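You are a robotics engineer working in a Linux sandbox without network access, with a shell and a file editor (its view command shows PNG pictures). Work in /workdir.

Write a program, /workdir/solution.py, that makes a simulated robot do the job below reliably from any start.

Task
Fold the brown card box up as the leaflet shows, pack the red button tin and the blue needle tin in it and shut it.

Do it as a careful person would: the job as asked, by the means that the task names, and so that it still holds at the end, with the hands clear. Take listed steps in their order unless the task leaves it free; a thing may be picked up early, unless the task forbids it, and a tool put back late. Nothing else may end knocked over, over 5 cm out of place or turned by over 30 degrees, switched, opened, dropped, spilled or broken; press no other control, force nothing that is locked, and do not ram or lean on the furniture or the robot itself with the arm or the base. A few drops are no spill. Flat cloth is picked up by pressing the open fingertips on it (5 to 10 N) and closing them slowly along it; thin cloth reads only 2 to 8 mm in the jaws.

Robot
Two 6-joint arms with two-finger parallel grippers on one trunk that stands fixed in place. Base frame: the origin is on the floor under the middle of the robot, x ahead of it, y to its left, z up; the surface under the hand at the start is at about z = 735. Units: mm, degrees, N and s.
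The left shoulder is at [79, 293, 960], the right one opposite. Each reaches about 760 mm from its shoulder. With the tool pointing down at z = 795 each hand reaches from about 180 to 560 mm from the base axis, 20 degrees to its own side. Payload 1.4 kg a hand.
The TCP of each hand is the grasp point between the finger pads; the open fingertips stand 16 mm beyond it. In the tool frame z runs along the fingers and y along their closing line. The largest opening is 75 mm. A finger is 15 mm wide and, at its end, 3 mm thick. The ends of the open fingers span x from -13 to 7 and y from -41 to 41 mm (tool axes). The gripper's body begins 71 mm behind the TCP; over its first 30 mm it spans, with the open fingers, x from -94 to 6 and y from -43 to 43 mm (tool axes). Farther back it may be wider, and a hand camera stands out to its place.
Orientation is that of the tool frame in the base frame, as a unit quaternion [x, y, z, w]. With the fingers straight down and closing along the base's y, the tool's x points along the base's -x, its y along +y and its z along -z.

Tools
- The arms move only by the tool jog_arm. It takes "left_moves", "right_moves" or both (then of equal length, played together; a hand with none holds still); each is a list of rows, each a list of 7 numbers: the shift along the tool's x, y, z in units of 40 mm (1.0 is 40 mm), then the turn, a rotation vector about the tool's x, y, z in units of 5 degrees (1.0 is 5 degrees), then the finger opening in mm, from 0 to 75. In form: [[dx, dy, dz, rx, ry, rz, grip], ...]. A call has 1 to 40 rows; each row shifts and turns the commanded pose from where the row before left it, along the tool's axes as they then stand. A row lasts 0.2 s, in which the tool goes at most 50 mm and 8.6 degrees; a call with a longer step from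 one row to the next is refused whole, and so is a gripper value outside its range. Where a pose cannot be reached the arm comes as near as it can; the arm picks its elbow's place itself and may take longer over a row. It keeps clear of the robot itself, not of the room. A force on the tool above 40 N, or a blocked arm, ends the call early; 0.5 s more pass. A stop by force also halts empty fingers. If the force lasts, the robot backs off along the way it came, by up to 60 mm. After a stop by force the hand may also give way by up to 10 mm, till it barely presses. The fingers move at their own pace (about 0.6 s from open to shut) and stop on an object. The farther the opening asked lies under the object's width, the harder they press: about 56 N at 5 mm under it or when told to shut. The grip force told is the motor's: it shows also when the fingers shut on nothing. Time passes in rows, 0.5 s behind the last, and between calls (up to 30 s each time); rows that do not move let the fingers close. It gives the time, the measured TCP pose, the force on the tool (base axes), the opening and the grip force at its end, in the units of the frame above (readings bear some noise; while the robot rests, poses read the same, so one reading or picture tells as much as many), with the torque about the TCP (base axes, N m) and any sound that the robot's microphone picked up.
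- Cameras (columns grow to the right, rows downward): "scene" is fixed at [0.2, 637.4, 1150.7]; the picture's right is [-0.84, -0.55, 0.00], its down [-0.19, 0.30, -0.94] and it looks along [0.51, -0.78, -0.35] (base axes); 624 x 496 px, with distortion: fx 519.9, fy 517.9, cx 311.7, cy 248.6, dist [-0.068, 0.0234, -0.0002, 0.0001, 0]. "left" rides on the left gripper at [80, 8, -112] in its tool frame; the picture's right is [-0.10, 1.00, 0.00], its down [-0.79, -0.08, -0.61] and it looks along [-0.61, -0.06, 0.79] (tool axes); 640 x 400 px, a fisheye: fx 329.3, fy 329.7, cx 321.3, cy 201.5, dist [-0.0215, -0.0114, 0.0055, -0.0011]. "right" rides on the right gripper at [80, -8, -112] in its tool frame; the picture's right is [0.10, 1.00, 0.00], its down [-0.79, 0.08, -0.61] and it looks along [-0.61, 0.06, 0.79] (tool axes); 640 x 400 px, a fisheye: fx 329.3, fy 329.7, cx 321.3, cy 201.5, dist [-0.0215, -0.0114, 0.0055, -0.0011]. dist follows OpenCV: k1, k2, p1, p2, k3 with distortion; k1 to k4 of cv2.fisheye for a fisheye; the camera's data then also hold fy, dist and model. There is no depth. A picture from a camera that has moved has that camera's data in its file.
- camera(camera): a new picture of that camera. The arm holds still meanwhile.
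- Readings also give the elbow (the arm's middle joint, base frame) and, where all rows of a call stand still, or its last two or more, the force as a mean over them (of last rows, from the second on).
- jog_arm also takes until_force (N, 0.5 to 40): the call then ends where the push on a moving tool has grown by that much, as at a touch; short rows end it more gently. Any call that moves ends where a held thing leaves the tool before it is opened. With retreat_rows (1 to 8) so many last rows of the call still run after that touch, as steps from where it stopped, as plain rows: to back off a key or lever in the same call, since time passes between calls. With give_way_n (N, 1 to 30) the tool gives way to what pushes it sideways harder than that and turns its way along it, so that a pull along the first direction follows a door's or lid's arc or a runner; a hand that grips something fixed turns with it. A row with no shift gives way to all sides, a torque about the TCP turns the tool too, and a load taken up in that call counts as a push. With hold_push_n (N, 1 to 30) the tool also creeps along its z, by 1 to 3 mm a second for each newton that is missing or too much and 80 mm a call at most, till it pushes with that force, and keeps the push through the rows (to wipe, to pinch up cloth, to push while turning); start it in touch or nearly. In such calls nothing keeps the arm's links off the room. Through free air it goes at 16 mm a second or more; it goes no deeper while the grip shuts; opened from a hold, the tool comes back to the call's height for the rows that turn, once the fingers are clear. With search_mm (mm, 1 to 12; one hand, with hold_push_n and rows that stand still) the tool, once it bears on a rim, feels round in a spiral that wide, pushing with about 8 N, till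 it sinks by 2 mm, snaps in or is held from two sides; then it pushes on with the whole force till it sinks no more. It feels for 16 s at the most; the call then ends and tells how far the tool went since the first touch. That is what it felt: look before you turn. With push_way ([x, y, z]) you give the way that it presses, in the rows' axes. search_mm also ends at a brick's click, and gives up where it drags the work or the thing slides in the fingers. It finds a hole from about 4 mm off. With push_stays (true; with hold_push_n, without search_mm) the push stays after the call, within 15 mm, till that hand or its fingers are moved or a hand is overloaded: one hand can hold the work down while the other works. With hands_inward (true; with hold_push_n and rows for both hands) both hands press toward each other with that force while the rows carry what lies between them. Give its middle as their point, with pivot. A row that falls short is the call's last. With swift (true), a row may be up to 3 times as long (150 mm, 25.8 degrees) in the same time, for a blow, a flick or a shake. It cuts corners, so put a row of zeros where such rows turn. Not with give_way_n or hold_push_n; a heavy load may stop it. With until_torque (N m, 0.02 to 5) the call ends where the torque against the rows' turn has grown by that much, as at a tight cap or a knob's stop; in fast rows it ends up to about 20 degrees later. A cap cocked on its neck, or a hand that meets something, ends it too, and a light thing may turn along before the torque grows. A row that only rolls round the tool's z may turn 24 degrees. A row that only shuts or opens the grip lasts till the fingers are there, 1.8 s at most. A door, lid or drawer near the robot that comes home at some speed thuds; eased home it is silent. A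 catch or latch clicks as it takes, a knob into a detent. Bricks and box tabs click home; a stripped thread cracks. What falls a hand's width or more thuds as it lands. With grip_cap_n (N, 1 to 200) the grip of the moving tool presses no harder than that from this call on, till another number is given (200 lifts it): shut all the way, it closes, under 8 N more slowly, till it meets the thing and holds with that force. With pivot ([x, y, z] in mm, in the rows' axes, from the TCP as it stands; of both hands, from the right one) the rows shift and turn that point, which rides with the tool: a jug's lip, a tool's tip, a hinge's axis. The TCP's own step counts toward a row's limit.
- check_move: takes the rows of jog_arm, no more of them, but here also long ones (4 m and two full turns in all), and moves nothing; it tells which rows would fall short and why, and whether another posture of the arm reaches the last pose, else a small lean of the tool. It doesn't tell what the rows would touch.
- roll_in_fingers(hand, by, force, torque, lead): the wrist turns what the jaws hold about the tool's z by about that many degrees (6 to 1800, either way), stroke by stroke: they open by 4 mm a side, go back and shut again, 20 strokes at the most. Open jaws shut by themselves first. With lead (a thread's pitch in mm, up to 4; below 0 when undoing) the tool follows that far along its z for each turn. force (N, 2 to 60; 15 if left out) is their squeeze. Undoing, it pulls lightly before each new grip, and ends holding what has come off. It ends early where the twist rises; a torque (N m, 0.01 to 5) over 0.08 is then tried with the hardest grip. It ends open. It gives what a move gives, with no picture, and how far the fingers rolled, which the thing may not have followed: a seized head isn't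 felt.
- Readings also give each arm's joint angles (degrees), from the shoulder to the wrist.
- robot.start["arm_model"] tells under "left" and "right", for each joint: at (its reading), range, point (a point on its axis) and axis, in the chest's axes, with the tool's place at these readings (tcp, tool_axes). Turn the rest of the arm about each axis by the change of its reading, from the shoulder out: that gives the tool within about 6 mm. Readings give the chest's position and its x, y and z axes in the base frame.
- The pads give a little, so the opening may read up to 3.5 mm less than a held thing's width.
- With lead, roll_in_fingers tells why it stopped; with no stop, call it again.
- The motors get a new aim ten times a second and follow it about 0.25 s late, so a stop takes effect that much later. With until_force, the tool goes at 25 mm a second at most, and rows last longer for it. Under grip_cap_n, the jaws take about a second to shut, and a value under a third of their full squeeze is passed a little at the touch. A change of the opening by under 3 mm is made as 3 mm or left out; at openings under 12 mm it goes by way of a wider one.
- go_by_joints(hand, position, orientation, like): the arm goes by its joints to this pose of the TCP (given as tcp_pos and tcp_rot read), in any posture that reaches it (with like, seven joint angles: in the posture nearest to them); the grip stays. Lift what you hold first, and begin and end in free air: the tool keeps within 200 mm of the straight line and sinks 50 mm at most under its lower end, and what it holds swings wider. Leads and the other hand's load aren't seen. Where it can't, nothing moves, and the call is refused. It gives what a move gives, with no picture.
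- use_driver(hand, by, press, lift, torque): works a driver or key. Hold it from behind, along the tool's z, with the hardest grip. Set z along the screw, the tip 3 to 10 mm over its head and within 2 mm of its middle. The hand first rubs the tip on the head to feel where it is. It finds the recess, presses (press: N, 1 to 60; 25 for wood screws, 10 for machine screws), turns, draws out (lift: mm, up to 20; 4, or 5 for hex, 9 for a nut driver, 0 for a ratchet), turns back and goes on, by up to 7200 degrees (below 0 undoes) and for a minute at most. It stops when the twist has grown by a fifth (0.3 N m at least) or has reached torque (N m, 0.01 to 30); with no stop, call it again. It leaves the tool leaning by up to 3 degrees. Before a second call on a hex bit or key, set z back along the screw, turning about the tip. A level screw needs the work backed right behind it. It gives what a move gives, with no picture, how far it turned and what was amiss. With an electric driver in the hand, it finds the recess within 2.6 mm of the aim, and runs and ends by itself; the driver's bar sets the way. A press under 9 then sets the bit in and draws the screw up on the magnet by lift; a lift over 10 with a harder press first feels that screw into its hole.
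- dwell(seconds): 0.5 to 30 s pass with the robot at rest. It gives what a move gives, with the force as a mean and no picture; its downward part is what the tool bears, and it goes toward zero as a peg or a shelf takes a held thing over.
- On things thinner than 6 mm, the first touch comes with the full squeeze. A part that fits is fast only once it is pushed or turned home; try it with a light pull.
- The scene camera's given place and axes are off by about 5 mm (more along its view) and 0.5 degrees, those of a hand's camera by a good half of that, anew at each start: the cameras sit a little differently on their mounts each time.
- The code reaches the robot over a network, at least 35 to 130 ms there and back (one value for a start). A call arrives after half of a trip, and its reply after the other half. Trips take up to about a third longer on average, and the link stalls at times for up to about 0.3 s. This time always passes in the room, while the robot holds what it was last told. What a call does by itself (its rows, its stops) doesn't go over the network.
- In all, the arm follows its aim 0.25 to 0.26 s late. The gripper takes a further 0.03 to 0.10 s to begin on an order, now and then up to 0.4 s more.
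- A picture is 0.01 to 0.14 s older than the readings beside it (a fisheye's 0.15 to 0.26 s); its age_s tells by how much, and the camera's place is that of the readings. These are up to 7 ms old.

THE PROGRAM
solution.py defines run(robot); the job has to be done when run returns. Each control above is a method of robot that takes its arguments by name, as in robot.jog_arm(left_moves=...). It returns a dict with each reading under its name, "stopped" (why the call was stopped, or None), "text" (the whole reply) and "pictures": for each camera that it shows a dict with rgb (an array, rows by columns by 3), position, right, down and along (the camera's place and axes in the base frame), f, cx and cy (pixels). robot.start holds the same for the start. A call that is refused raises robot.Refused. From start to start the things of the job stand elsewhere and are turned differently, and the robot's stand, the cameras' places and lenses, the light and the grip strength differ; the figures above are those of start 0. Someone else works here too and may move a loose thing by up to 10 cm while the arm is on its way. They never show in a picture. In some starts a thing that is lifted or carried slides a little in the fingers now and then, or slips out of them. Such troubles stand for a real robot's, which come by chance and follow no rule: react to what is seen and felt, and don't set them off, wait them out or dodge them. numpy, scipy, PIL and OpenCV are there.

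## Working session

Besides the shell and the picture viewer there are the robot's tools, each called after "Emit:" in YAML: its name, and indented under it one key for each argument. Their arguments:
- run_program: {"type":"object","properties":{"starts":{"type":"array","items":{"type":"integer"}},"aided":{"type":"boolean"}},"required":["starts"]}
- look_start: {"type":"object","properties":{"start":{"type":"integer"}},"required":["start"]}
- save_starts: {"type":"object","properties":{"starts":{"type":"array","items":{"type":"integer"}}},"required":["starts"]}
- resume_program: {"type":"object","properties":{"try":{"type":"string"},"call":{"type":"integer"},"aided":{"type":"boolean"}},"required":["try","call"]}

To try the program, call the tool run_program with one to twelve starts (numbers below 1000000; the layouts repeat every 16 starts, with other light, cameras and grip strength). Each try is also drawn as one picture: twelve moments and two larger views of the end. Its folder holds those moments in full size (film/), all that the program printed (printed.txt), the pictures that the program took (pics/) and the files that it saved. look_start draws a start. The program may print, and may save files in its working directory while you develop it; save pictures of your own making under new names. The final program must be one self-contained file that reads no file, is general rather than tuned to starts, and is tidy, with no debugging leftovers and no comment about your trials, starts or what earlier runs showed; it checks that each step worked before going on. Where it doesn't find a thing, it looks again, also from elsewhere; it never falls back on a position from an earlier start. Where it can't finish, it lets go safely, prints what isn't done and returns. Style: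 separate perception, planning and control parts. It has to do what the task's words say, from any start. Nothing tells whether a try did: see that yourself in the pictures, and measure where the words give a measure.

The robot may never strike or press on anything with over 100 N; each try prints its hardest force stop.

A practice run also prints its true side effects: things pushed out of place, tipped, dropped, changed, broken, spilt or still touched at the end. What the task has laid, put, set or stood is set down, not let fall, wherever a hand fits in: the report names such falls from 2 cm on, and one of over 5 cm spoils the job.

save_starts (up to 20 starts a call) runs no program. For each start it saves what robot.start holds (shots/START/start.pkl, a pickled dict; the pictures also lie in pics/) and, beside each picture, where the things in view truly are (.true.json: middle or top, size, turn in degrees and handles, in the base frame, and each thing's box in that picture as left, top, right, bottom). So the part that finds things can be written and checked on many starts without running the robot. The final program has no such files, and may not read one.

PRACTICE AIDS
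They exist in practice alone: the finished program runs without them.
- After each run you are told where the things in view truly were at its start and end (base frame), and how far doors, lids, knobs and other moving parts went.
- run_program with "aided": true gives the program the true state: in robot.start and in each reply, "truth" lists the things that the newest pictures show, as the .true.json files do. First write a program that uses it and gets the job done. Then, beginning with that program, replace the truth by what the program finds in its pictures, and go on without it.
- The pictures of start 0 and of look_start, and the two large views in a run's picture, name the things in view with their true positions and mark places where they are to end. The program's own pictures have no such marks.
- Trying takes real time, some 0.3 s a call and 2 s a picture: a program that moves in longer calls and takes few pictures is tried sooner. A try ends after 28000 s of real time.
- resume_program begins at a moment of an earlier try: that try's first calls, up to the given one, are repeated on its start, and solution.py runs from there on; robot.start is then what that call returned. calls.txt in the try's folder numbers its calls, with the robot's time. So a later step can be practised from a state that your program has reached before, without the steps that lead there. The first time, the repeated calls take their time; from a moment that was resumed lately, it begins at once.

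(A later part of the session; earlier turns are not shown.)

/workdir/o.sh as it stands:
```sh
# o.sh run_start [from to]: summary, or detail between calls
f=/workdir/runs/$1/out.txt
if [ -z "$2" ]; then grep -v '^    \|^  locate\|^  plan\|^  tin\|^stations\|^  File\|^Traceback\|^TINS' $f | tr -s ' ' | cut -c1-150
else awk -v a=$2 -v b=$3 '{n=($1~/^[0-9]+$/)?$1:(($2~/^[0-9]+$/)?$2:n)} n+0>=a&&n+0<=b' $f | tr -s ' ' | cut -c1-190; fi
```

```bash
cd /workdir && sh o.sh 049_start3 256 300 | grep -v "locate\| tin " | cut -c1-150; sh o.sh 049_start3 | tail -14 | cut -c1-130
```

```text
 257 l [-72.8 39.5 12.8] e[-2.8 -0.5 2.8] F[-6 -3 4] w8.5/32.9N <449 -21 736 y-55 t0> front=90 inner=119 lbe=76 lfe=90 ls=88 rbe=76 rfe=90 rs=88 top=6
 258 l [-72.8 40.2 13.1] e[-0.8 0.2 3.1] F[3 0 6] w8.5/33.3N 
 259 l [-71.6 41.1 12.7] e[0.4 1.1 2.7] F[10 3 9] w11.9/51.3N <449 -21 737 y-55 t0> top=56
 260 l [-72.9 39.1 15.2] e[-0.9 -0.9 5.2] F[-9 -2 9] w9.2/53.8N <449 -22 738 y-56 t1> inner=116 top=64
 261 l [-72.1 40.7 12.8] e[-0.1 0.7 -1.2] F[5 1 0] w9.2/5.5N <449 -22 736 y-56 t0> inner=118 top=61
 262 l [-73. 36.7 27.9] e[-1. -3.3 12.9] F[-3 -1 14] w9.4/6.7N <449 -21 736 y-56 t0> top=58
 266 r [-67.6 -64.6 45.9] e[ 1.9 -9.6 -4.6] F[ 0 -2 20] <450 -22 736 y-55 t0> inner=114 top=65
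 268 r [-69.2 -56.5 57.3] e[ 0.3 -1.5 -1.2] F[ 1 -1 -2] <450 -22 737 y-55 t0> inner=108 top=71
 269 l [-74.9 32.9 27.8] e[-1.9 -7.1 13.8] F[-5 -1 13] front=88 inner=100 top=57
 270 l [-74.5 38.8 67.3] e[-1.5 -1.2 -2.7] F[ 1 -1 -1] <456 -22 737 y-57 t0> front=55 inner=73 lfe=86 rfe=86 top=40
LOOK 275 t497 [459 -19 y-57]<456 -22 y-57> q0.84 front=52/52 top=80/40 inner=29/71 ls=89/88 lfe=76/86 rfe=79/86
stations right [('first ears', array([380., 0.]), 30), ('last ears', array([380., 0.]), -30), ('front', array([450., -20.]), -55), ('wings', array([35
 plan l ease 53 z[ 0.6 0.3 -0.8]; hold [50. 0.] ease 32 apart 34 card 5 fing 7 z[-0.5 0.2 -0.8]
 281 r [51.3 -4.8 -1.8] e[ 1.3 -4.8 -1.8] F[-1 -2 17] <456 -22 736 y-57 t0> front=52 inner=71
 282 l [-84. 38.9 36.8] e[-5.9 -1.1 -3.2] F[-5 -2 1] front=78 lfe=88 rfe=88
 283 l [-64. 34.6 20.5] e[-19.5 -5.4 -0.8] F[-6 -2 7] w49.3/20.7N front=55 inner=84 lfe=86 rfe=86 top=35
 284 l [-84.4 35.6 19.9] e[-14.4 -4.4 9.9] F[-1 -1 20] w49.1/26.1N front=53
 285 l [-85.5 36.2 19.4] e[-13.5 -3.8 9.4] F[-5 -3 19] w49.0/52.2N inner=86 rs=89
 286 l [-88.9 36. 16.2] e[-16.9 -4. 6.2] F[-4 -4 21] w49.0/52.3N front=42 ls=90
 287 l [-94.1 33.8 14.2] e[-22.1 -6.2 4.2] F[-3 -1 6] w44.3/52.6N front=44 inner=76 top=46
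 288 l [-93.3 36.5 7.4] e[-21.3 -3.5 -2.6] F[ 4 1 11] w46.6/53.6N <456 -22 737 y-57 t0> front=31 inner=67 lfe=83 top=56
 289 l [-90.8 34.5 14. ] e[-18.8 -5.5 4. ] F[-8 -2 5] w45.4/46.5N <456 -22 736 y-57 t0> front=51 inner=75 lfe=93 ls=88 top=45
 290 l [-90. 36.9 6.2] e[-18. -3.1 -3.8] F[1 1 7] w46.8/53.9N front=32 lfe=81
 291 l [-85.7 35.6 13.1] e[-13.7 -4.4 3.1] F[-8 -4 4] w46.6/52.2N front=58 inner=78 lfe=97 top=40
 292 l [-86. 36. 12.1] e[-14. -4. -1.9] F[2 2 3] w47.0/8.1N front=49 lfe=86
 293 l [-81.1 33. 19.9] e[-9.1 -7. 4.9] F[3 4 3] w26.6/12.1N <457 -22 736 y-57 t0> front=70 inner=39 lfe=80 ls=67 rfe=88 top=19
 297 r [ -56.2 -104.1 21.5] e[ 13.3 -49.1 -29. ] F[-1 1 2] <462 -32 738 y-58 t1> front=63 inner=38 lfe=75 ls=62 rfe=80 rs=34 top=25
 299 r [-67.1 -65.8 50.5] e[ 2.4 -10.8 -8. ] F[ 1 -2 -2] <462 -32 739 y-59 t2> back=-2 rfe=76 rs=64
 300 l [-76.4 37.6 16. ] e[-3.4 -2.4 2. ] F[3 4 4] <464 -32 737 y-60 t1> front=57 inner=45 rfe=73 top=28
locking the front wall: a move fell short (out of reach)
LOOK 312 t580 [476 -19 y-61]<472 -20 y-60> q0.64 front=50/50 top=80/30 inner=29/53 ls=74/72 rs=65/61 rfe=72/72 rbe=73/76
locking the front wall: the box is not where it was
LOOK 327 t613 [476 -18 y-60]<472 -20 y-60> q0.71 front=50/50 top=47/30 inner=34/53
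!! 347 ['stopped in row 15 (left hand): the held thing left the tool; the commanded pose is now the measured one']
locking the front wall: a move fell short (stopped in row 15 (left hand): the held thing left the tool; the commanded pose is now 
LOOK 358 t680 [452 -61 y-82]<449 -67 y-82> q0.70 front=54/52 top=0/16 inner=10/-5 rs=54/55
LOOK 370 t718 [441 -31 y-56]<438 -35 y-56> q0.73 top=0/16 inner=5/-5 rs=74/74 rfe=78/77
LOOK 397 t773 [446 -34 y-57]<449 -43 y-57> q0.70 front=59/52 top=7/20 inner=13/7
LOOK 424 t842 [455 -43 y-59]<459 -53 y-59> q0.63 front=61/52 top=7/20 inner=12/5 rfe=71/77 rbe=83/76
LOOK 451 t913 [482 -74 y-72]<478 -74 y-72> q0.76 front=56/52 top=9/20 inner=11/6 rs=68/67
<run_path>.Unfinished: locking the front wall

real 767 cpu 107
```

```bash
cd /workdir && wc -l dev/*.py && cat mk.sh fin.sh o.sh
```

```text
   163 dev/a_geom.py
     1 dev/all.py
   139 dev/b_box.py
    32 dev/base0.py
   305 dev/c_see.py
    28 dev/clear.py
   187 dev/d_cal.py
    29 dev/dbg.py
    32 dev/dry.py
   460 dev/e_plan.py
    75 dev/exp.py
   159 dev/f_ctl.py
     4 dev/fake.py
    17 dev/fitv.py
   527 dev/g_job.py
    98 dev/h_dev.py
    13 dev/mont.py
    15 dev/off.py
    10 dev/ov.py
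    56 dev/pre.py
    34 dev/rect0.py
    18 dev/rig0.py
    21 dev/t1.py
    19 dev/t10.py
    17 dev/t11.py
    15 dev/t12.py
    16 dev/t13.py
    10 dev/t14.py
    14 dev/t15.py
     9 dev/t16.py
    18 dev/t2.py
    22 dev/t3.py
    24 dev/t4.py
    12 dev/t5.py
    19 dev/t6.py
    14 dev/t7.py
    11 dev/t8.py
    16 dev/t9.py
    10 dev/t_kin.py
    24 dev/z_run.py
  2693 total
cd /workdir; cat dev/a_geom.py dev/b_box.py dev/c_see.py dev/d_cal.py dev/rig0.py dev/e_plan.py dev/f_ctl.py dev/g_job.py dev/h_dev.py - > solution.py
cd /workdir; cat dev/a_geom.py dev/b_box.py dev/c_see.py dev/d_cal.py dev/e_plan.py dev/f_ctl.py dev/g_job.py dev/z_run.py > solution.py
# o.sh run_start [from to]: summary, or detail between calls
f=/workdir/runs/$1/out.txt
if [ -z "$2" ]; then grep -v '^    \|^  locate\|^  plan\|^  tin\|^stations\|^  File\|^Traceback\|^TINS' $f | tr -s ' ' | cut -c1-150
else awk -v a=$2 -v b=$3 '{n=($1~/^[0-9]+$/)?$1:(($2~/^[0-9]+$/)?$2:n)} n+0>=a&&n+0<=b' $f | tr -s ' ' | cut -c1-190; fi
```

```bash
cd /workdir && cat dev/g_job.py
```

```text
ROOM = 22.0  # mm that a plan should leave round the arms
PRESS_LIMIT = 28.0
CARRY_HEIGHT = 32.0
LOOKOUT_SHIFTS = vec((0, 0, 0), (50, 30, 20), (20, -40, 30))
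EDGE_POSTURES = [(way, tilt) for tilt in (15, 25, 35, 45) for way in (1, -1)]


class Bench:
    """Both hands at work on the box. Each hand has its own idea of the box's pose, from its own camera."""

    def __init__(self, arms, box, tins, table):
        self.arms, self.box, self.tins, self.table = arms, box, tins, table
        self.frames = dict.fromkeys(HANDS, box)
        self.folds = dict.fromkeys(PANELS, 0.0)
        self.hold = {}

    def balls(self, hand, steps):
        return np.vstack([arm_balls(hand, step.within(self.box)) for step in steps])

    def ease(self, hand, steps):
        """The least room (mm) that steps leave to the furniture, the box's walls and the joints (3 for a degree)."""
        placed = [step.within(self.box) for step in steps]
        balls = [arm_balls(hand, step) for step in placed]
        return min(*(3 * self.arms.leeway(hand, step) for step in placed),
                   *(room_to_furniture(some, self.table) for some in balls),
                   room_to_card(np.vstack([some[FINGER_BALLS:] for some in balls]), self.box, self.folds) + 12)

    def posture(self, hand, legs_for, options=EDGE_POSTURES):
        """Arguments for legs_for that give legs which the arm can take."""
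        def room(option):
            return self.ease(hand, steps_of(legs_for(*option)))

        best = choose(options, room, ROOM)
        if room(best) < -5:
            raise Trouble(f"the {hand} arm has no room")
        return best

    def plan_hold(self, hand, spots, busy, bends):
        """Where a hand can hold the card down, clear of the other hand's steps and of the panels they bend."""
        def as_ordered(name, step):
            return arm_balls(name, Step(self.arms.order_for(name, step.within(self.box)), step.grip))

        others = self.balls(OTHER[hand], busy[::2])
        orders = [(step, as_ordered(OTHER[hand], step)) for step in busy[::2]]

        def room(step):
            balls = self.balls(hand, [step, step.but(15 * EZ)])
            return min(self.ease(hand, [step, step.above(85)]),
                       room_between(balls, others) - 12,
                       *(room_between(as_ordered(hand, step.braced(other)), order) + 12 for other, order in orders),
                       *(min(room_to_card(balls, self.box, folds) + 18, finger_room(step, folds) + 10)
                         for folds in (self.folds, {**self.folds, **bends})))

        return choose(holding_steps(hand, self.box, spots), room, ROOM)

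    def travel(self, targets, lowest=85.0, margin=0.0):
        """Takes hands up, across with room round them, and down to their targets in the base frame."""
        starts = {hand: self.arms.step[hand].but() for hand in HANDS}

        def crossing(height, aside):
            paths = {hand: [starts[hand]] * 9 for hand in HANDS}
            for hand, target in targets.items():
                first = starts[hand].above(height)
                paths[hand] = [first] + [step.above(height - 5) for step in by_joints(hand, first, target.above(height), aside)]
            return paths

        def room(paths):
            balls = {hand: [arm_balls(hand, step) for step in paths[hand][1:-1]] for hand in HANDS}
            return min(*map(room_between, balls["left"], balls["right"]),
                       *(room_to_card(np.vstack(balls[hand]), self.box, self.folds) - margin for hand in targets),
                       *(room_to_furniture(some, self.table) + 10 for hand in targets for some in balls[hand]),
                       *(12 * self.arms.leeway(hand, step) for hand in targets for step in paths[hand]))

        options = product(self.box[2, 3] + lowest + vec(0, 45, 95, 145), (0, 10, 20, 30))
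        paths = choose((crossing(*option) for option in options), room, ROOM)
        for hand in targets:
            self.hold.pop(hand, None)
        self.arms.follow({hand: [starts[hand], paths[hand][0]] for hand in targets}, 130)
        self.arms.follow({hand: paths[hand][1:] for hand in targets}, 220)
        self.arms.follow({hand: [target] * 3 for hand, target in targets.items()}, 130)
        for hand in targets:
            self.arms.learn_sag(hand)

    def move(self, paths, speed, **options):
        self.arms.follow({hand: [step.within(self.frames[hand]) for step in path] for hand, path in paths.items()},
                         speed, **options)

    def play(self, hand, legs, **options):
        """Runs through some legs; a hand that holds the card braces it against them."""
        for speed, steps in legs:
            if speed == FEELING:
                for step in steps:
                    if np.linalg.norm(self.arms.force(hand)) < PRESS_LIMIT:
                        self.play(hand, [(30, [step])])
            elif speed:
                holds = {other: [hold.braced(step) for step in steps] for other, hold in self.hold.items()}
                self.move({hand: steps, **holds}, speed, **options)
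            else:
                self.arms.wait(steps)

    def approach(self, steps):
        """Brings hands to steps at the box, where they take their bearings; a hand without one is parked."""
        self.travel({**PARKED, **{hand: step.within(self.box) for hand, step in steps.items()}})
        for hand in steps:
            self.locate(self.arms.view(hand))

    def work(self, hand, legs, spots, bends):
        """One hand runs through some legs while the other holds the card down on one of the spots."""
        other = OTHER[hand]
        hold = self.plan_hold(other, spots, steps_of(legs), bends)
        self.approach({hand: legs[0][1][0], other: hold.but(15 * EZ)})
        self.move({other: [hold.but(), hold]}, 40)
        self.hold[other] = hold
        self.play(hand, legs[1:], grip_cap_n=25)

    def locate(self, view):
        """Corrects a hand's idea of the box's pose by a close view from its camera."""
        tool = self.arms.tool(view.name)

        def scene_for(p):
            frame = self.box @ table_pose(*p[:4])
            return [inverse(frame) @ tool @ pose(axes=turn(p[4:])) @ inverse(tool) @ view.pose], self.folds

        p, _, (search,) = fit_edges([view], scene_for, [5, 5, 3, 2, 0.4, 0.4, 0.4], [12, 8, 4, 2, 1])
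        self.frames[view.name] = self.box @ table_pose(*p[:4])
        if (search.sure > 0.4).sum() < 0.4 * len(search.sure) or far_apart(self.frames[view.name], self.box, 14, 5):
            raise Trouble("the box is not where it was")

    def overview(self, focus, shift):
        """Views from both hands of a place in the box's frame."""
        def lookout(hand):
            def room(step):
                return min(self.ease(hand, [step.within(inverse(self.box))]),
                           room_to_card(arm_balls(hand, step), self.box, self.folds))

            middle = apply(self.box, focus * (1, 1, 0)) + shift
            stands = product((180, 240), (140, 200), ((-70, 0), (-90, 15), (-30, 0)))
            return choose((Step(pose(middle + (x, SIGN[hand] * y, z), aim(0, tilt)), 0) for z, y, (x, tilt) in stands),
                          room, ROOM)

        self.travel({hand: lookout(hand) for hand in HANDS})
        return [self.arms.view(hand) for hand in HANDS]

    def look(self, guesses=({},)):
        """Reads the box's pose and folds anew. The guesses tell how panels may have come to stand."""
        focus = np.mean([np.zeros(3)] + [Hinge(name, self.folds).pivot for name in list(guesses[0])[-1:]], 0)
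        readings = []
        for shift in LOOKOUT_SHIFTS:
            views = self.overview(focus, shift)
            readings.append(read_box(views, self.box, self.folds, guesses))
            if readings[-1][2] > 0.55:
                break
        box, folds, share = max(readings, key=lambda reading: reading[2])
        if share < 0.35:
            raise Trouble("the box is not to be seen")
        self.box, self.folds = box, folds
        self.tins.update(find_tins(views, self.table.height))
        return views

    def look_for_tins(self):
        views = self.look()
        for shift in LOOKOUT_SHIFTS:
            self.travel({hand: step.but(2 * shift * (1, 1, 0)) for hand, step in PARKED.items()})
            tins = find_tins(views + [self.arms.view(camera) for camera in ("scene", *HANDS)], self.table.height)
            if len(tins) == len(TINS):
                self.tins = tins
                return
        raise Trouble("a tin is not to be seen")

    def slide(self, goal):
        """Draws the box over the table to a new pose, by one of its side walls."""
        motions = [inverse(self.box) @ frame for frame in way_between(self.table, self.box, goal, self.folds)]

        def legs_for(hand, way, tilt):
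            pinch = pinch_step(Hinge(hand + " side", self.folds), 0, 26, way, tilt, 36)
            drawn = [pinch.but(2 * EZ, grip=0).within(motion) for motion in motions]
            return [(120, [pinch.above(70)]), (80, [pinch] + [pinch.but(grip=0)] * 6), (70, drawn),
                    (60, [pinch.but(grip=0).within(motions[-1])] + [pinch.within(motions[-1])] * 3)]

        options = [(hand, *posture) for posture in EDGE_POSTURES for hand in HANDS]
        hand, *posture = choose(options, lambda option: self.ease(option[0], steps_of(legs_for(*option))), ROOM)
        legs = legs_for(hand, *posture)
        self.approach({hand: legs[0][1][0]})
        self.play(hand, legs[1:], grip_cap_n=15)
        self.box = goal

    def plan_grasp(self, name, hand, tilt, place, play):
        """The room for the best grasp on a tin at a pose in the box's frame, and that grasp."""
        def room(step):
            fingers = apply(self.box @ step.tool, finger_points(step.grip, 0)[::4])
            low = fingers[fingers[:, 2] < self.table.height + 30]
            gaps = [room_to_tin(low, other, self.tins[other]) for other in self.tins if other != name]
            gaps.append(finger_room(step, self.folds))
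            return min(self.ease(hand, [step, step.above(70)]), ROOM - 2 + 2 * min(gaps))

        steps = [grasp_step(place, heading, tilt, TINS[name].width + play) for heading in TINS[name].turns]
        return max(((room(step), step) for step in steps), key=lambda option: option[0])

    def carry_tin(self, name, goal, gate=None):
        """Takes a tin and sets it down at a pose in the box's frame; over a wall it goes from a gate beside it."""
        def grasps(hand, tilt):
            return (self.plan_grasp(name, hand, tilt, inverse(self.box) @ self.tins[name], 21),
                    self.plan_grasp(name, hand, tilt, goal, 6))

        hands = HANDS if self.tins[name][1, 3] > 0 else HANDS[::-1]
        hand, tilt = choose(product(hands, (5, 15, 25, 35, 45)), lambda o: min(room for room, _ in grasps(*o)), ROOM)
        (room, take), (_, put) = grasps(hand, tilt)
        if room < 0:
            raise Trouble(f"the {name} tin is out of reach")
        self.travel({**PARKED, hand: take.within(self.box).above(self.table.height + 65)})
        self.take_tin(name, hand, tilt)
        held, self.frames[hand] = put.but(grip=0), self.box
        try:
            if gate is None:
                self.haul(name, hand, held.above(CARRY_HEIGHT))
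                way = []
            else:
                waiting = held.but(gate - goal[:3, 3])
                self.haul(name, hand, waiting.above(CARRY_HEIGHT))
                self.locate(self.arms.view(OTHER[hand]))
                way = [waiting.above(72)] * 2 + [held.above(72)] * 3
            if not self.holds(hand, name):
                raise Trouble(f"the {name} tin has slipped out")
            self.move({hand: way + [held.above(CARRY_HEIGHT), held.but(14 * EZ), held.but(8 * EZ)]}, 130)
            self.move({hand: [held.but(force=-5 * EZ)] * 2 + [put] * 4}, 25)
        except Trouble:
            if self.holds(hand, name):
                self.put_down(hand)
            raise

    def holds(self, hand, name):
        return abs(self.arms.opening(hand) - TINS[name].width + 2) < 5

    def take_tin(self, name, hand, tilt):
        """The hand, which is over the tin, looks at it and grips it."""
        seen, fit = find_tin([self.arms.view(hand)], name, self.tins[name][:3, 3], 45)
        if fit < 0.55:
            raise Trouble(f"the {name} tin is not where it was")
        take = self.plan_grasp(name, hand, tilt, inverse(self.box) @ seen, 21)[1].within(self.box)
        self.travel({hand: take}, 60)
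        self.arms.follow({hand: [take.but(grip=0)] * 6}, grip_cap_n=25)
        if not self.holds(hand, name):
            raise Trouble(f"the {name} tin is not in the jaws")

    def haul(self, name, hand, target):
        """Carries a tin round the box to a step, low over the table wherever there is a way."""
        last = target.within(self.box)
        first = self.arms.step[hand].above(last.tip[2])
        tin = apply(inverse(grasp_step(np.eye(4), 0, 5, 0).tool), TINS[name].solid)
        other = arm_balls(OTHER[hand], self.arms.step[OTHER[hand]])

        def room_at(step):
            balls = arm_balls(hand, step.but(grip=TINS[name].width))
            return min(room_to_card(np.vstack([balls, as_balls(apply(step.tool, tin))]), self.box, self.folds) + 10,
                       room_between(balls, other), room_to_furniture(balls, self.table) + 10,
                       self.table.room(step.tip[None])[0], 12 * self.arms.leeway(hand, step))

        def room(detour):
            return min(ROOM, *map(room_at, haul_steps(hand, first, last, detour)[:-1])) - 0.18 * detour[2]

        detours = [np.zeros(3)]
        if far_apart(first.tool, last.tool, 110, 360):
            detours += [turn(angle * EZ) @ (size, 0, rise)
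                        for rise, size, angle in product((0, 120), (40, 80, 120), range(0, 360, 45))]
        steps = haul_steps(hand, first, last, choose(detours, room, ROOM))
        self.arms.follow({hand: [first] * 2 + steps + [last] * 2}, 150)

    def put_down(self, hand):
        """Lowers what a hand holds till it bears on something."""
        step = self.arms.step[hand]
        with suppress(Trouble):
            self.arms.follow({hand: [step.but((self.table.height + 3 - step.tip[2]) * EZ)]}, 25, until_force=12)


TRIES = 6


def went_well(what, act, recover):
    try:
        act()
    except Trouble as trouble:
        print(f"{what}: {trouble}")
        recover()
        return False
    return True


def insist(what, done, act, recover, look):
    """Acts and looks till a step is done; done is told the number of the tries so far."""
    for tries in range(TRIES):
        if done(tries):
            return
        went_well(what, act, recover)
        if not any(went_well(what, look, recover) for _ in range(2)):
            raise Unfinished(what)
    if not done(TRIES):
        raise Unfinished(what)


class Job(Bench):
    """The steps of the leaflet."""

    def __init__(self, *state):
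        super().__init__(*state)
        self.lid_hand, self.stations = plan_stations(self.table)
        self.front_hand = OTHER[self.lid_hand]
        self.route = list(self.stations)
        self.bent = {}

    def stages(self):
        stages = [partial(self.side, hand) for hand in HANDS]
        for hand, station in ((self.lid_hand, "first ears"), (self.front_hand, "last ears")):
            stages += [partial(self.ear, hand, "front", station, 68), partial(self.ear, OTHER[hand], "back", station, 68)]
        stages += [self.front, self.seat]
        stages += [partial(self.ear, hand, "back", "wings", 87) for hand in HANDS]
        stages += [partial(self.wing, hand) for hand in HANDS]
        return stages + [self.flap, self.back, partial(self.pack, "blue"), partial(self.pack, "red"), self.shut]

    def recover(self):
        self.hold.clear()
        self.arms.back_off(self.table.height + 90)

    def fold(self, what, station, done, act, expected, *others):
        """Folds at a station till it is done; the expected folds and other likely ones guide the look after it."""
        before = {}

        def attempt():
            before.update({name: self.folds[name] for name in expected})
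            self.go_to(station)
            act()
            self.folds.update(expected)

        insist(what, done, attempt, self.recover, lambda: self.look([expected, before, *others]))

    def go_to(self, station):
        """Brings the box to a station, after putting aside the tins that are in its way."""
        if station:
            self.route = self.route[self.route.index(station):]
        stops = [self.box] + [self.stations[name] for name in self.route]
        frames = [frame for start, goal in zip(stops, stops[1:]) for frame in way_between(self.table, start, goal, self.folds)]
        swept = self.table.distance_to([apply(frame, solid) for frame in frames for solid in panel_solids(self.folds)])
        for name, tin in TINS.items():
            insist(f"putting the {name} tin aside",
                   lambda tries: self.inside(name) or self.table.at(swept, apply(self.tins[name], tin.solid)).min() > 32 - 6 * tries,
                   lambda: self.carry_tin(name, inverse(self.box) @ plan_depot(self.table, swept, name, self.tins[name])),
                   self.recover, self.look_for_tins)
        if station:
            goal = self.stations[station]
            insist("moving the box", lambda tries: not far_apart(self.box, goal, 30 + 10 * tries, 10 + 2 * tries),
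                   lambda: self.slide(goal), self.recover, self.look)

    def overbend(self, name, rest, usual):
        """How far to bend a panel for it to stay at rest: farther if it has sprung back from the usual angle."""
        last = self.bent.get(name, 0)
        further = (rest - self.folds[name]) / 0.6 if last >= usual and self.folds[name] > rest / 2 else 0
        self.bent[name] = min(max(last, usual) + min(further, 20), 176)
        return self.bent[name]

    def crease(self, hand, name, along, rest, usual, spots):
        start, top = self.folds[name], self.overbend(name, rest, usual)

        def legs_for(way, tilt):
            bite = hook_legs(name, along, Hinge(name, {}).length, edge_axes(name, way, tilt, 10), 12, 45)
            return (bite if start < 12 else []) + crease_legs(name, along, way, tilt, max(start - 4, 8), top)

        self.work(hand, legs_for(*self.posture(hand, legs_for)), spots, {name: top})

    def side(self, hand):
        name = hand + " side"
        self.fold(f"folding up the {name}", None, lambda tries: self.folds[name] > 88 - 2 * tries,
                  lambda: self.crease(hand, name, 0, 90, 166, [(0, -y * SIGN[hand]) for y in (25, 12, 0)]),
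                  {name: 90, hand + " front ear": -35, hand + " back ear": -35})

    def ear(self, hand, end, station, least):
        name, s = f"{hand} {end} ear", SIGN[hand]
        rest = least + 8

        def act():
            top = self.overbend(name, rest, 10 + 1.58 * rest)
            spots = [(45, -30 * s), (100, -30 * s)] if end == "front" else [(-35, -30 * s), (-25, -15 * s), (-10, -25 * s)]
            self.work(hand, ear_legs(hand, end, self.folds[name] - 8, top), spots, {})

        self.fold(f"folding in the {name}", station, lambda tries: self.folds[name] > least + 2 - 2 * tries, act, {name: rest})

    def front(self):
        hand = self.front_hand
        along = 40 * SIGN[hand]
        spots = [(40, 0.6 * along), (50, 0)]

        def hook_for(way, tilt):
            return hook_legs("front", along, Hinge("front", {}).length, edge_axes("front", way, tilt, 10), 6, 50)

        def roll_and_lock():
            self.fold("lifting the front wall", "front", lambda tries: front_slope(self.folds) > 8 - 0.7 * tries,
                      lambda: self.work(hand, hook_for(*self.posture(hand, hook_for)), spots, {"front": 50}),
                      {"front": 15, "top": 6})
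            roll_for = partial(roll_over_legs, along, self.folds)
            posture = self.posture(hand, roll_for)
            self.work(hand, roll_for(*posture), spots, {"front": 90})
            self.lock(hand, along, *posture)

        self.fold("locking the front wall", "front",
                  lambda tries: is_locked(self.folds) and (self.arms.clicks >= 2 or tries > 2), roll_and_lock,
                  {"front": 90, "top": 85, "inner": 95}, {"front": 50, "top": 53, "inner": 32})

    def lock(self, hand, along, way, tilt):
        """Squeezes the front wall's halves together and rocks them; if the tabs do not click, the other hand helps."""
        def squeeze(steps, force):
            with suppress(LostHold):
                self.play(hand, [(30, steps)], grip_cap_n=force)

        at = partial(lock_step, along, way, tilt)
        squeeze([at(-68, opening=26)] + [at(-70)] * 8, 25)
        for rocking in ((0, 8, -6), (12, -10), (15, -10)):
            for lean in rocking:
                if self.arms.clicks < TABS:
                    squeeze([at(-72, lean / 2)] + [at(-72, lean)] * 6, 200)
            if self.arms.opening(hand) < 11:
                break
        squeeze([at(-72, height=14)] * 3, 6)
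        if self.arms.clicks < TABS:
            other, s = OTHER[hand], SIGN[hand]
            at = partial(lock_step, along, way, -20 * way * s)
            squeeze([at(-72, height=15)] * 2, 6)
            legs = seat_legs(*self.posture(other, seat_legs, [(-55 * s, 0, heading, 27 * s) for heading in (0, 180)]))
            self.travel({other: legs[0][1][0].within(self.frames[other])})
            self.play(other, legs[1:])
        squeeze([at(-72, height=14)] + [at(-73, opening=30, height=14)] * 4, 25)
        self.play(hand, [(80, [at(-73, opening=30, height=70)])])

    def press(self, what, done, legs_for, postures, expected):
        """Presses a part of the box home, at least once."""
        pressed = []

        def act():
            hand = self.front_hand
            legs = legs_for(*self.posture(hand, legs_for, postures))
            self.approach({hand: legs[0][1][0]})
            self.play(hand, legs[1:])
            pressed.append(what)

        self.fold(what, None, lambda tries: pressed and done(self.folds), act, expected)

    def seat(self):
        postures = [(0, 75 * (not sway), heading, sway) for sway in (0, 20, -20) for heading in (0, 180)]
        self.press("pressing the front wall home", is_locked, seat_legs, postures, {})

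    def wing(self, hand):
        name = hand + " wing"
        along = (190 - PANELS[name].pivot[0]) * PANELS[name].axis[0]
        self.fold(f"folding up the lid's {name}", "wings", lambda tries: self.folds[name] > 90 - 2 * tries,
                  lambda: self.crease(hand, name, along, 94, 165, [(190, -y * SIGN[hand]) for y in (25, 40, 10)]), {name: 94})

    def flap(self):
        """The flap is left springy: its friction on the front wall is what keeps the box shut."""
        self.fold("folding up the lid's flap", "lid", lambda tries: self.folds["flap"] > 54 - 3 * tries,
                  lambda: self.crease(self.lid_hand, "flap", 0, 62, 108, [(160, 0), (140, 0), (185, 0)]), {"flap": 65})

    def back(self):
        hand = self.lid_hand

        def lift():
            options = [(side + " wing", self.folds, way, -tilt * way * SIGN[side])
                       for tilt in (25, 15, 35, 5) for side in (hand, OTHER[hand]) for way in (1, -1)]
            self.work(hand, lift_legs(*self.posture(hand, lift_legs, options)), [(0, 0), (-20, 0), (20, 0)], {"back": 40})

        def push_up():
            self.fold("lifting the lid", "lid", lambda tries: Hinge("flap", self.folds).pivot[2] > 15 - tries, lift,
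                      {"back": 6, "lid": 4})
            raise_for = partial(raise_legs, self.folds)
            spots = [(-20, 0), (-35, 0), (-35, 40 * SIGN[hand]), (-35, -40 * SIGN[hand])]
            self.work(hand, raise_for(*self.posture(hand, raise_for)), spots, {"back": 90, "lid": 14})

        self.fold("folding up the back wall", "lid", lambda tries: self.folds["back"] > 25, push_up, {"back": 41, "lid": 8})

    def inside(self, name, margin=0.0):
        corners = apply(inverse(self.box) @ self.tins[name], TINS[name].solid)
        return np.abs(corners[:, :2]).max() < HALF + 5 - margin

    def pack(self, name):
        s = SIGN[self.lid_hand]
        spots = {"blue": [(0, 29 * s, 0), (0, -29 * s, 0), (22, 0, 90), (-20, 0, 90)],
                 "red": [(x, -s * y, 0) for y in (33, -33, 0) for x in (0, 33, -28)]}[name]
        set_down = []

        def room(place):
            corners = apply(self.box @ place, TINS[name].solid)
            rim = np.linspace(corners, np.roll(corners, 1, 0), 5).reshape(-1, 3)
            return min(room_to_tin(rim, other, self.tins[other]) for other in TINS if other != name)

        def act():
            source = apply(inverse(self.box), self.tins[name][:3, 3])
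            gate = min((vec(-15, 135 * s, 0), vec(-140, 0, 0)), key=lambda place: np.linalg.norm(place - source))
            goal = choose((table_pose(x, y, CARD / 2, yaw) for x, y, yaw in spots), room, 8)
            self.carry_tin(name, goal, None if self.inside(name) else gate)
            set_down.append(name)

        insist(f"packing the {name} tin", lambda tries: (set_down or tries > 3) and self.inside(name, 14 - tries),
               act, self.recover, self.look_for_tins)

    def shut(self):
        shut = {"back": 88, "lid": 92}
        self.fold("shutting the box", "lid", lambda tries: is_shut(self.folds, 12), self.close_lid,
                  {**shut, "flap": 88}, {"back": 54, "lid": 50, "flap": 65})
        self.folds["flap"] = 88
        self.press("pressing the lid home", partial(is_shut, gape=5), home_legs, EDGE_POSTURES, shut)

    def close_lid(self):
        rear, fore = self.lid_hand, self.front_hand
        lower_for = partial(lower_legs, self.folds)
        posture = self.posture(rear, lower_for)
        lowering = lower_for(*posture)
        press, leave, ready, (_, bending), (_, sinking), (_, parting) = tuck_legs(*self.posture(fore, tuck_legs))
        self.approach({rear: lowering[0][1][0], fore: press[1][0].but(15 * EZ)})
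        self.play(fore, [press])
        self.play(rear, lowering[1:3])
        self.play(fore, [leave])
        self.play(rear, lowering[3:])
        self.play(fore, [ready])
        self.move({fore: bending, rear: [closing_step(70, *posture, 0.8 * step.force[0]) for step in bending]}, 50)
        self.move({fore: sinking, rear: [closing_step(lid, *posture, 3) for lid in (72, 75, 78)]}, 20)
        self.move({fore: parting, rear: [closing_step(81, *posture)]}, 60)
        home = closing_step(91, *posture)
        self.play(rear, [(30, [closing_step(86, *posture), home]), SET_PAUSE,
                         (30, [home.but(10 * EZ + 5 * EX)]), (80, [home.but(70 * EZ + 25 * EX)])])
```

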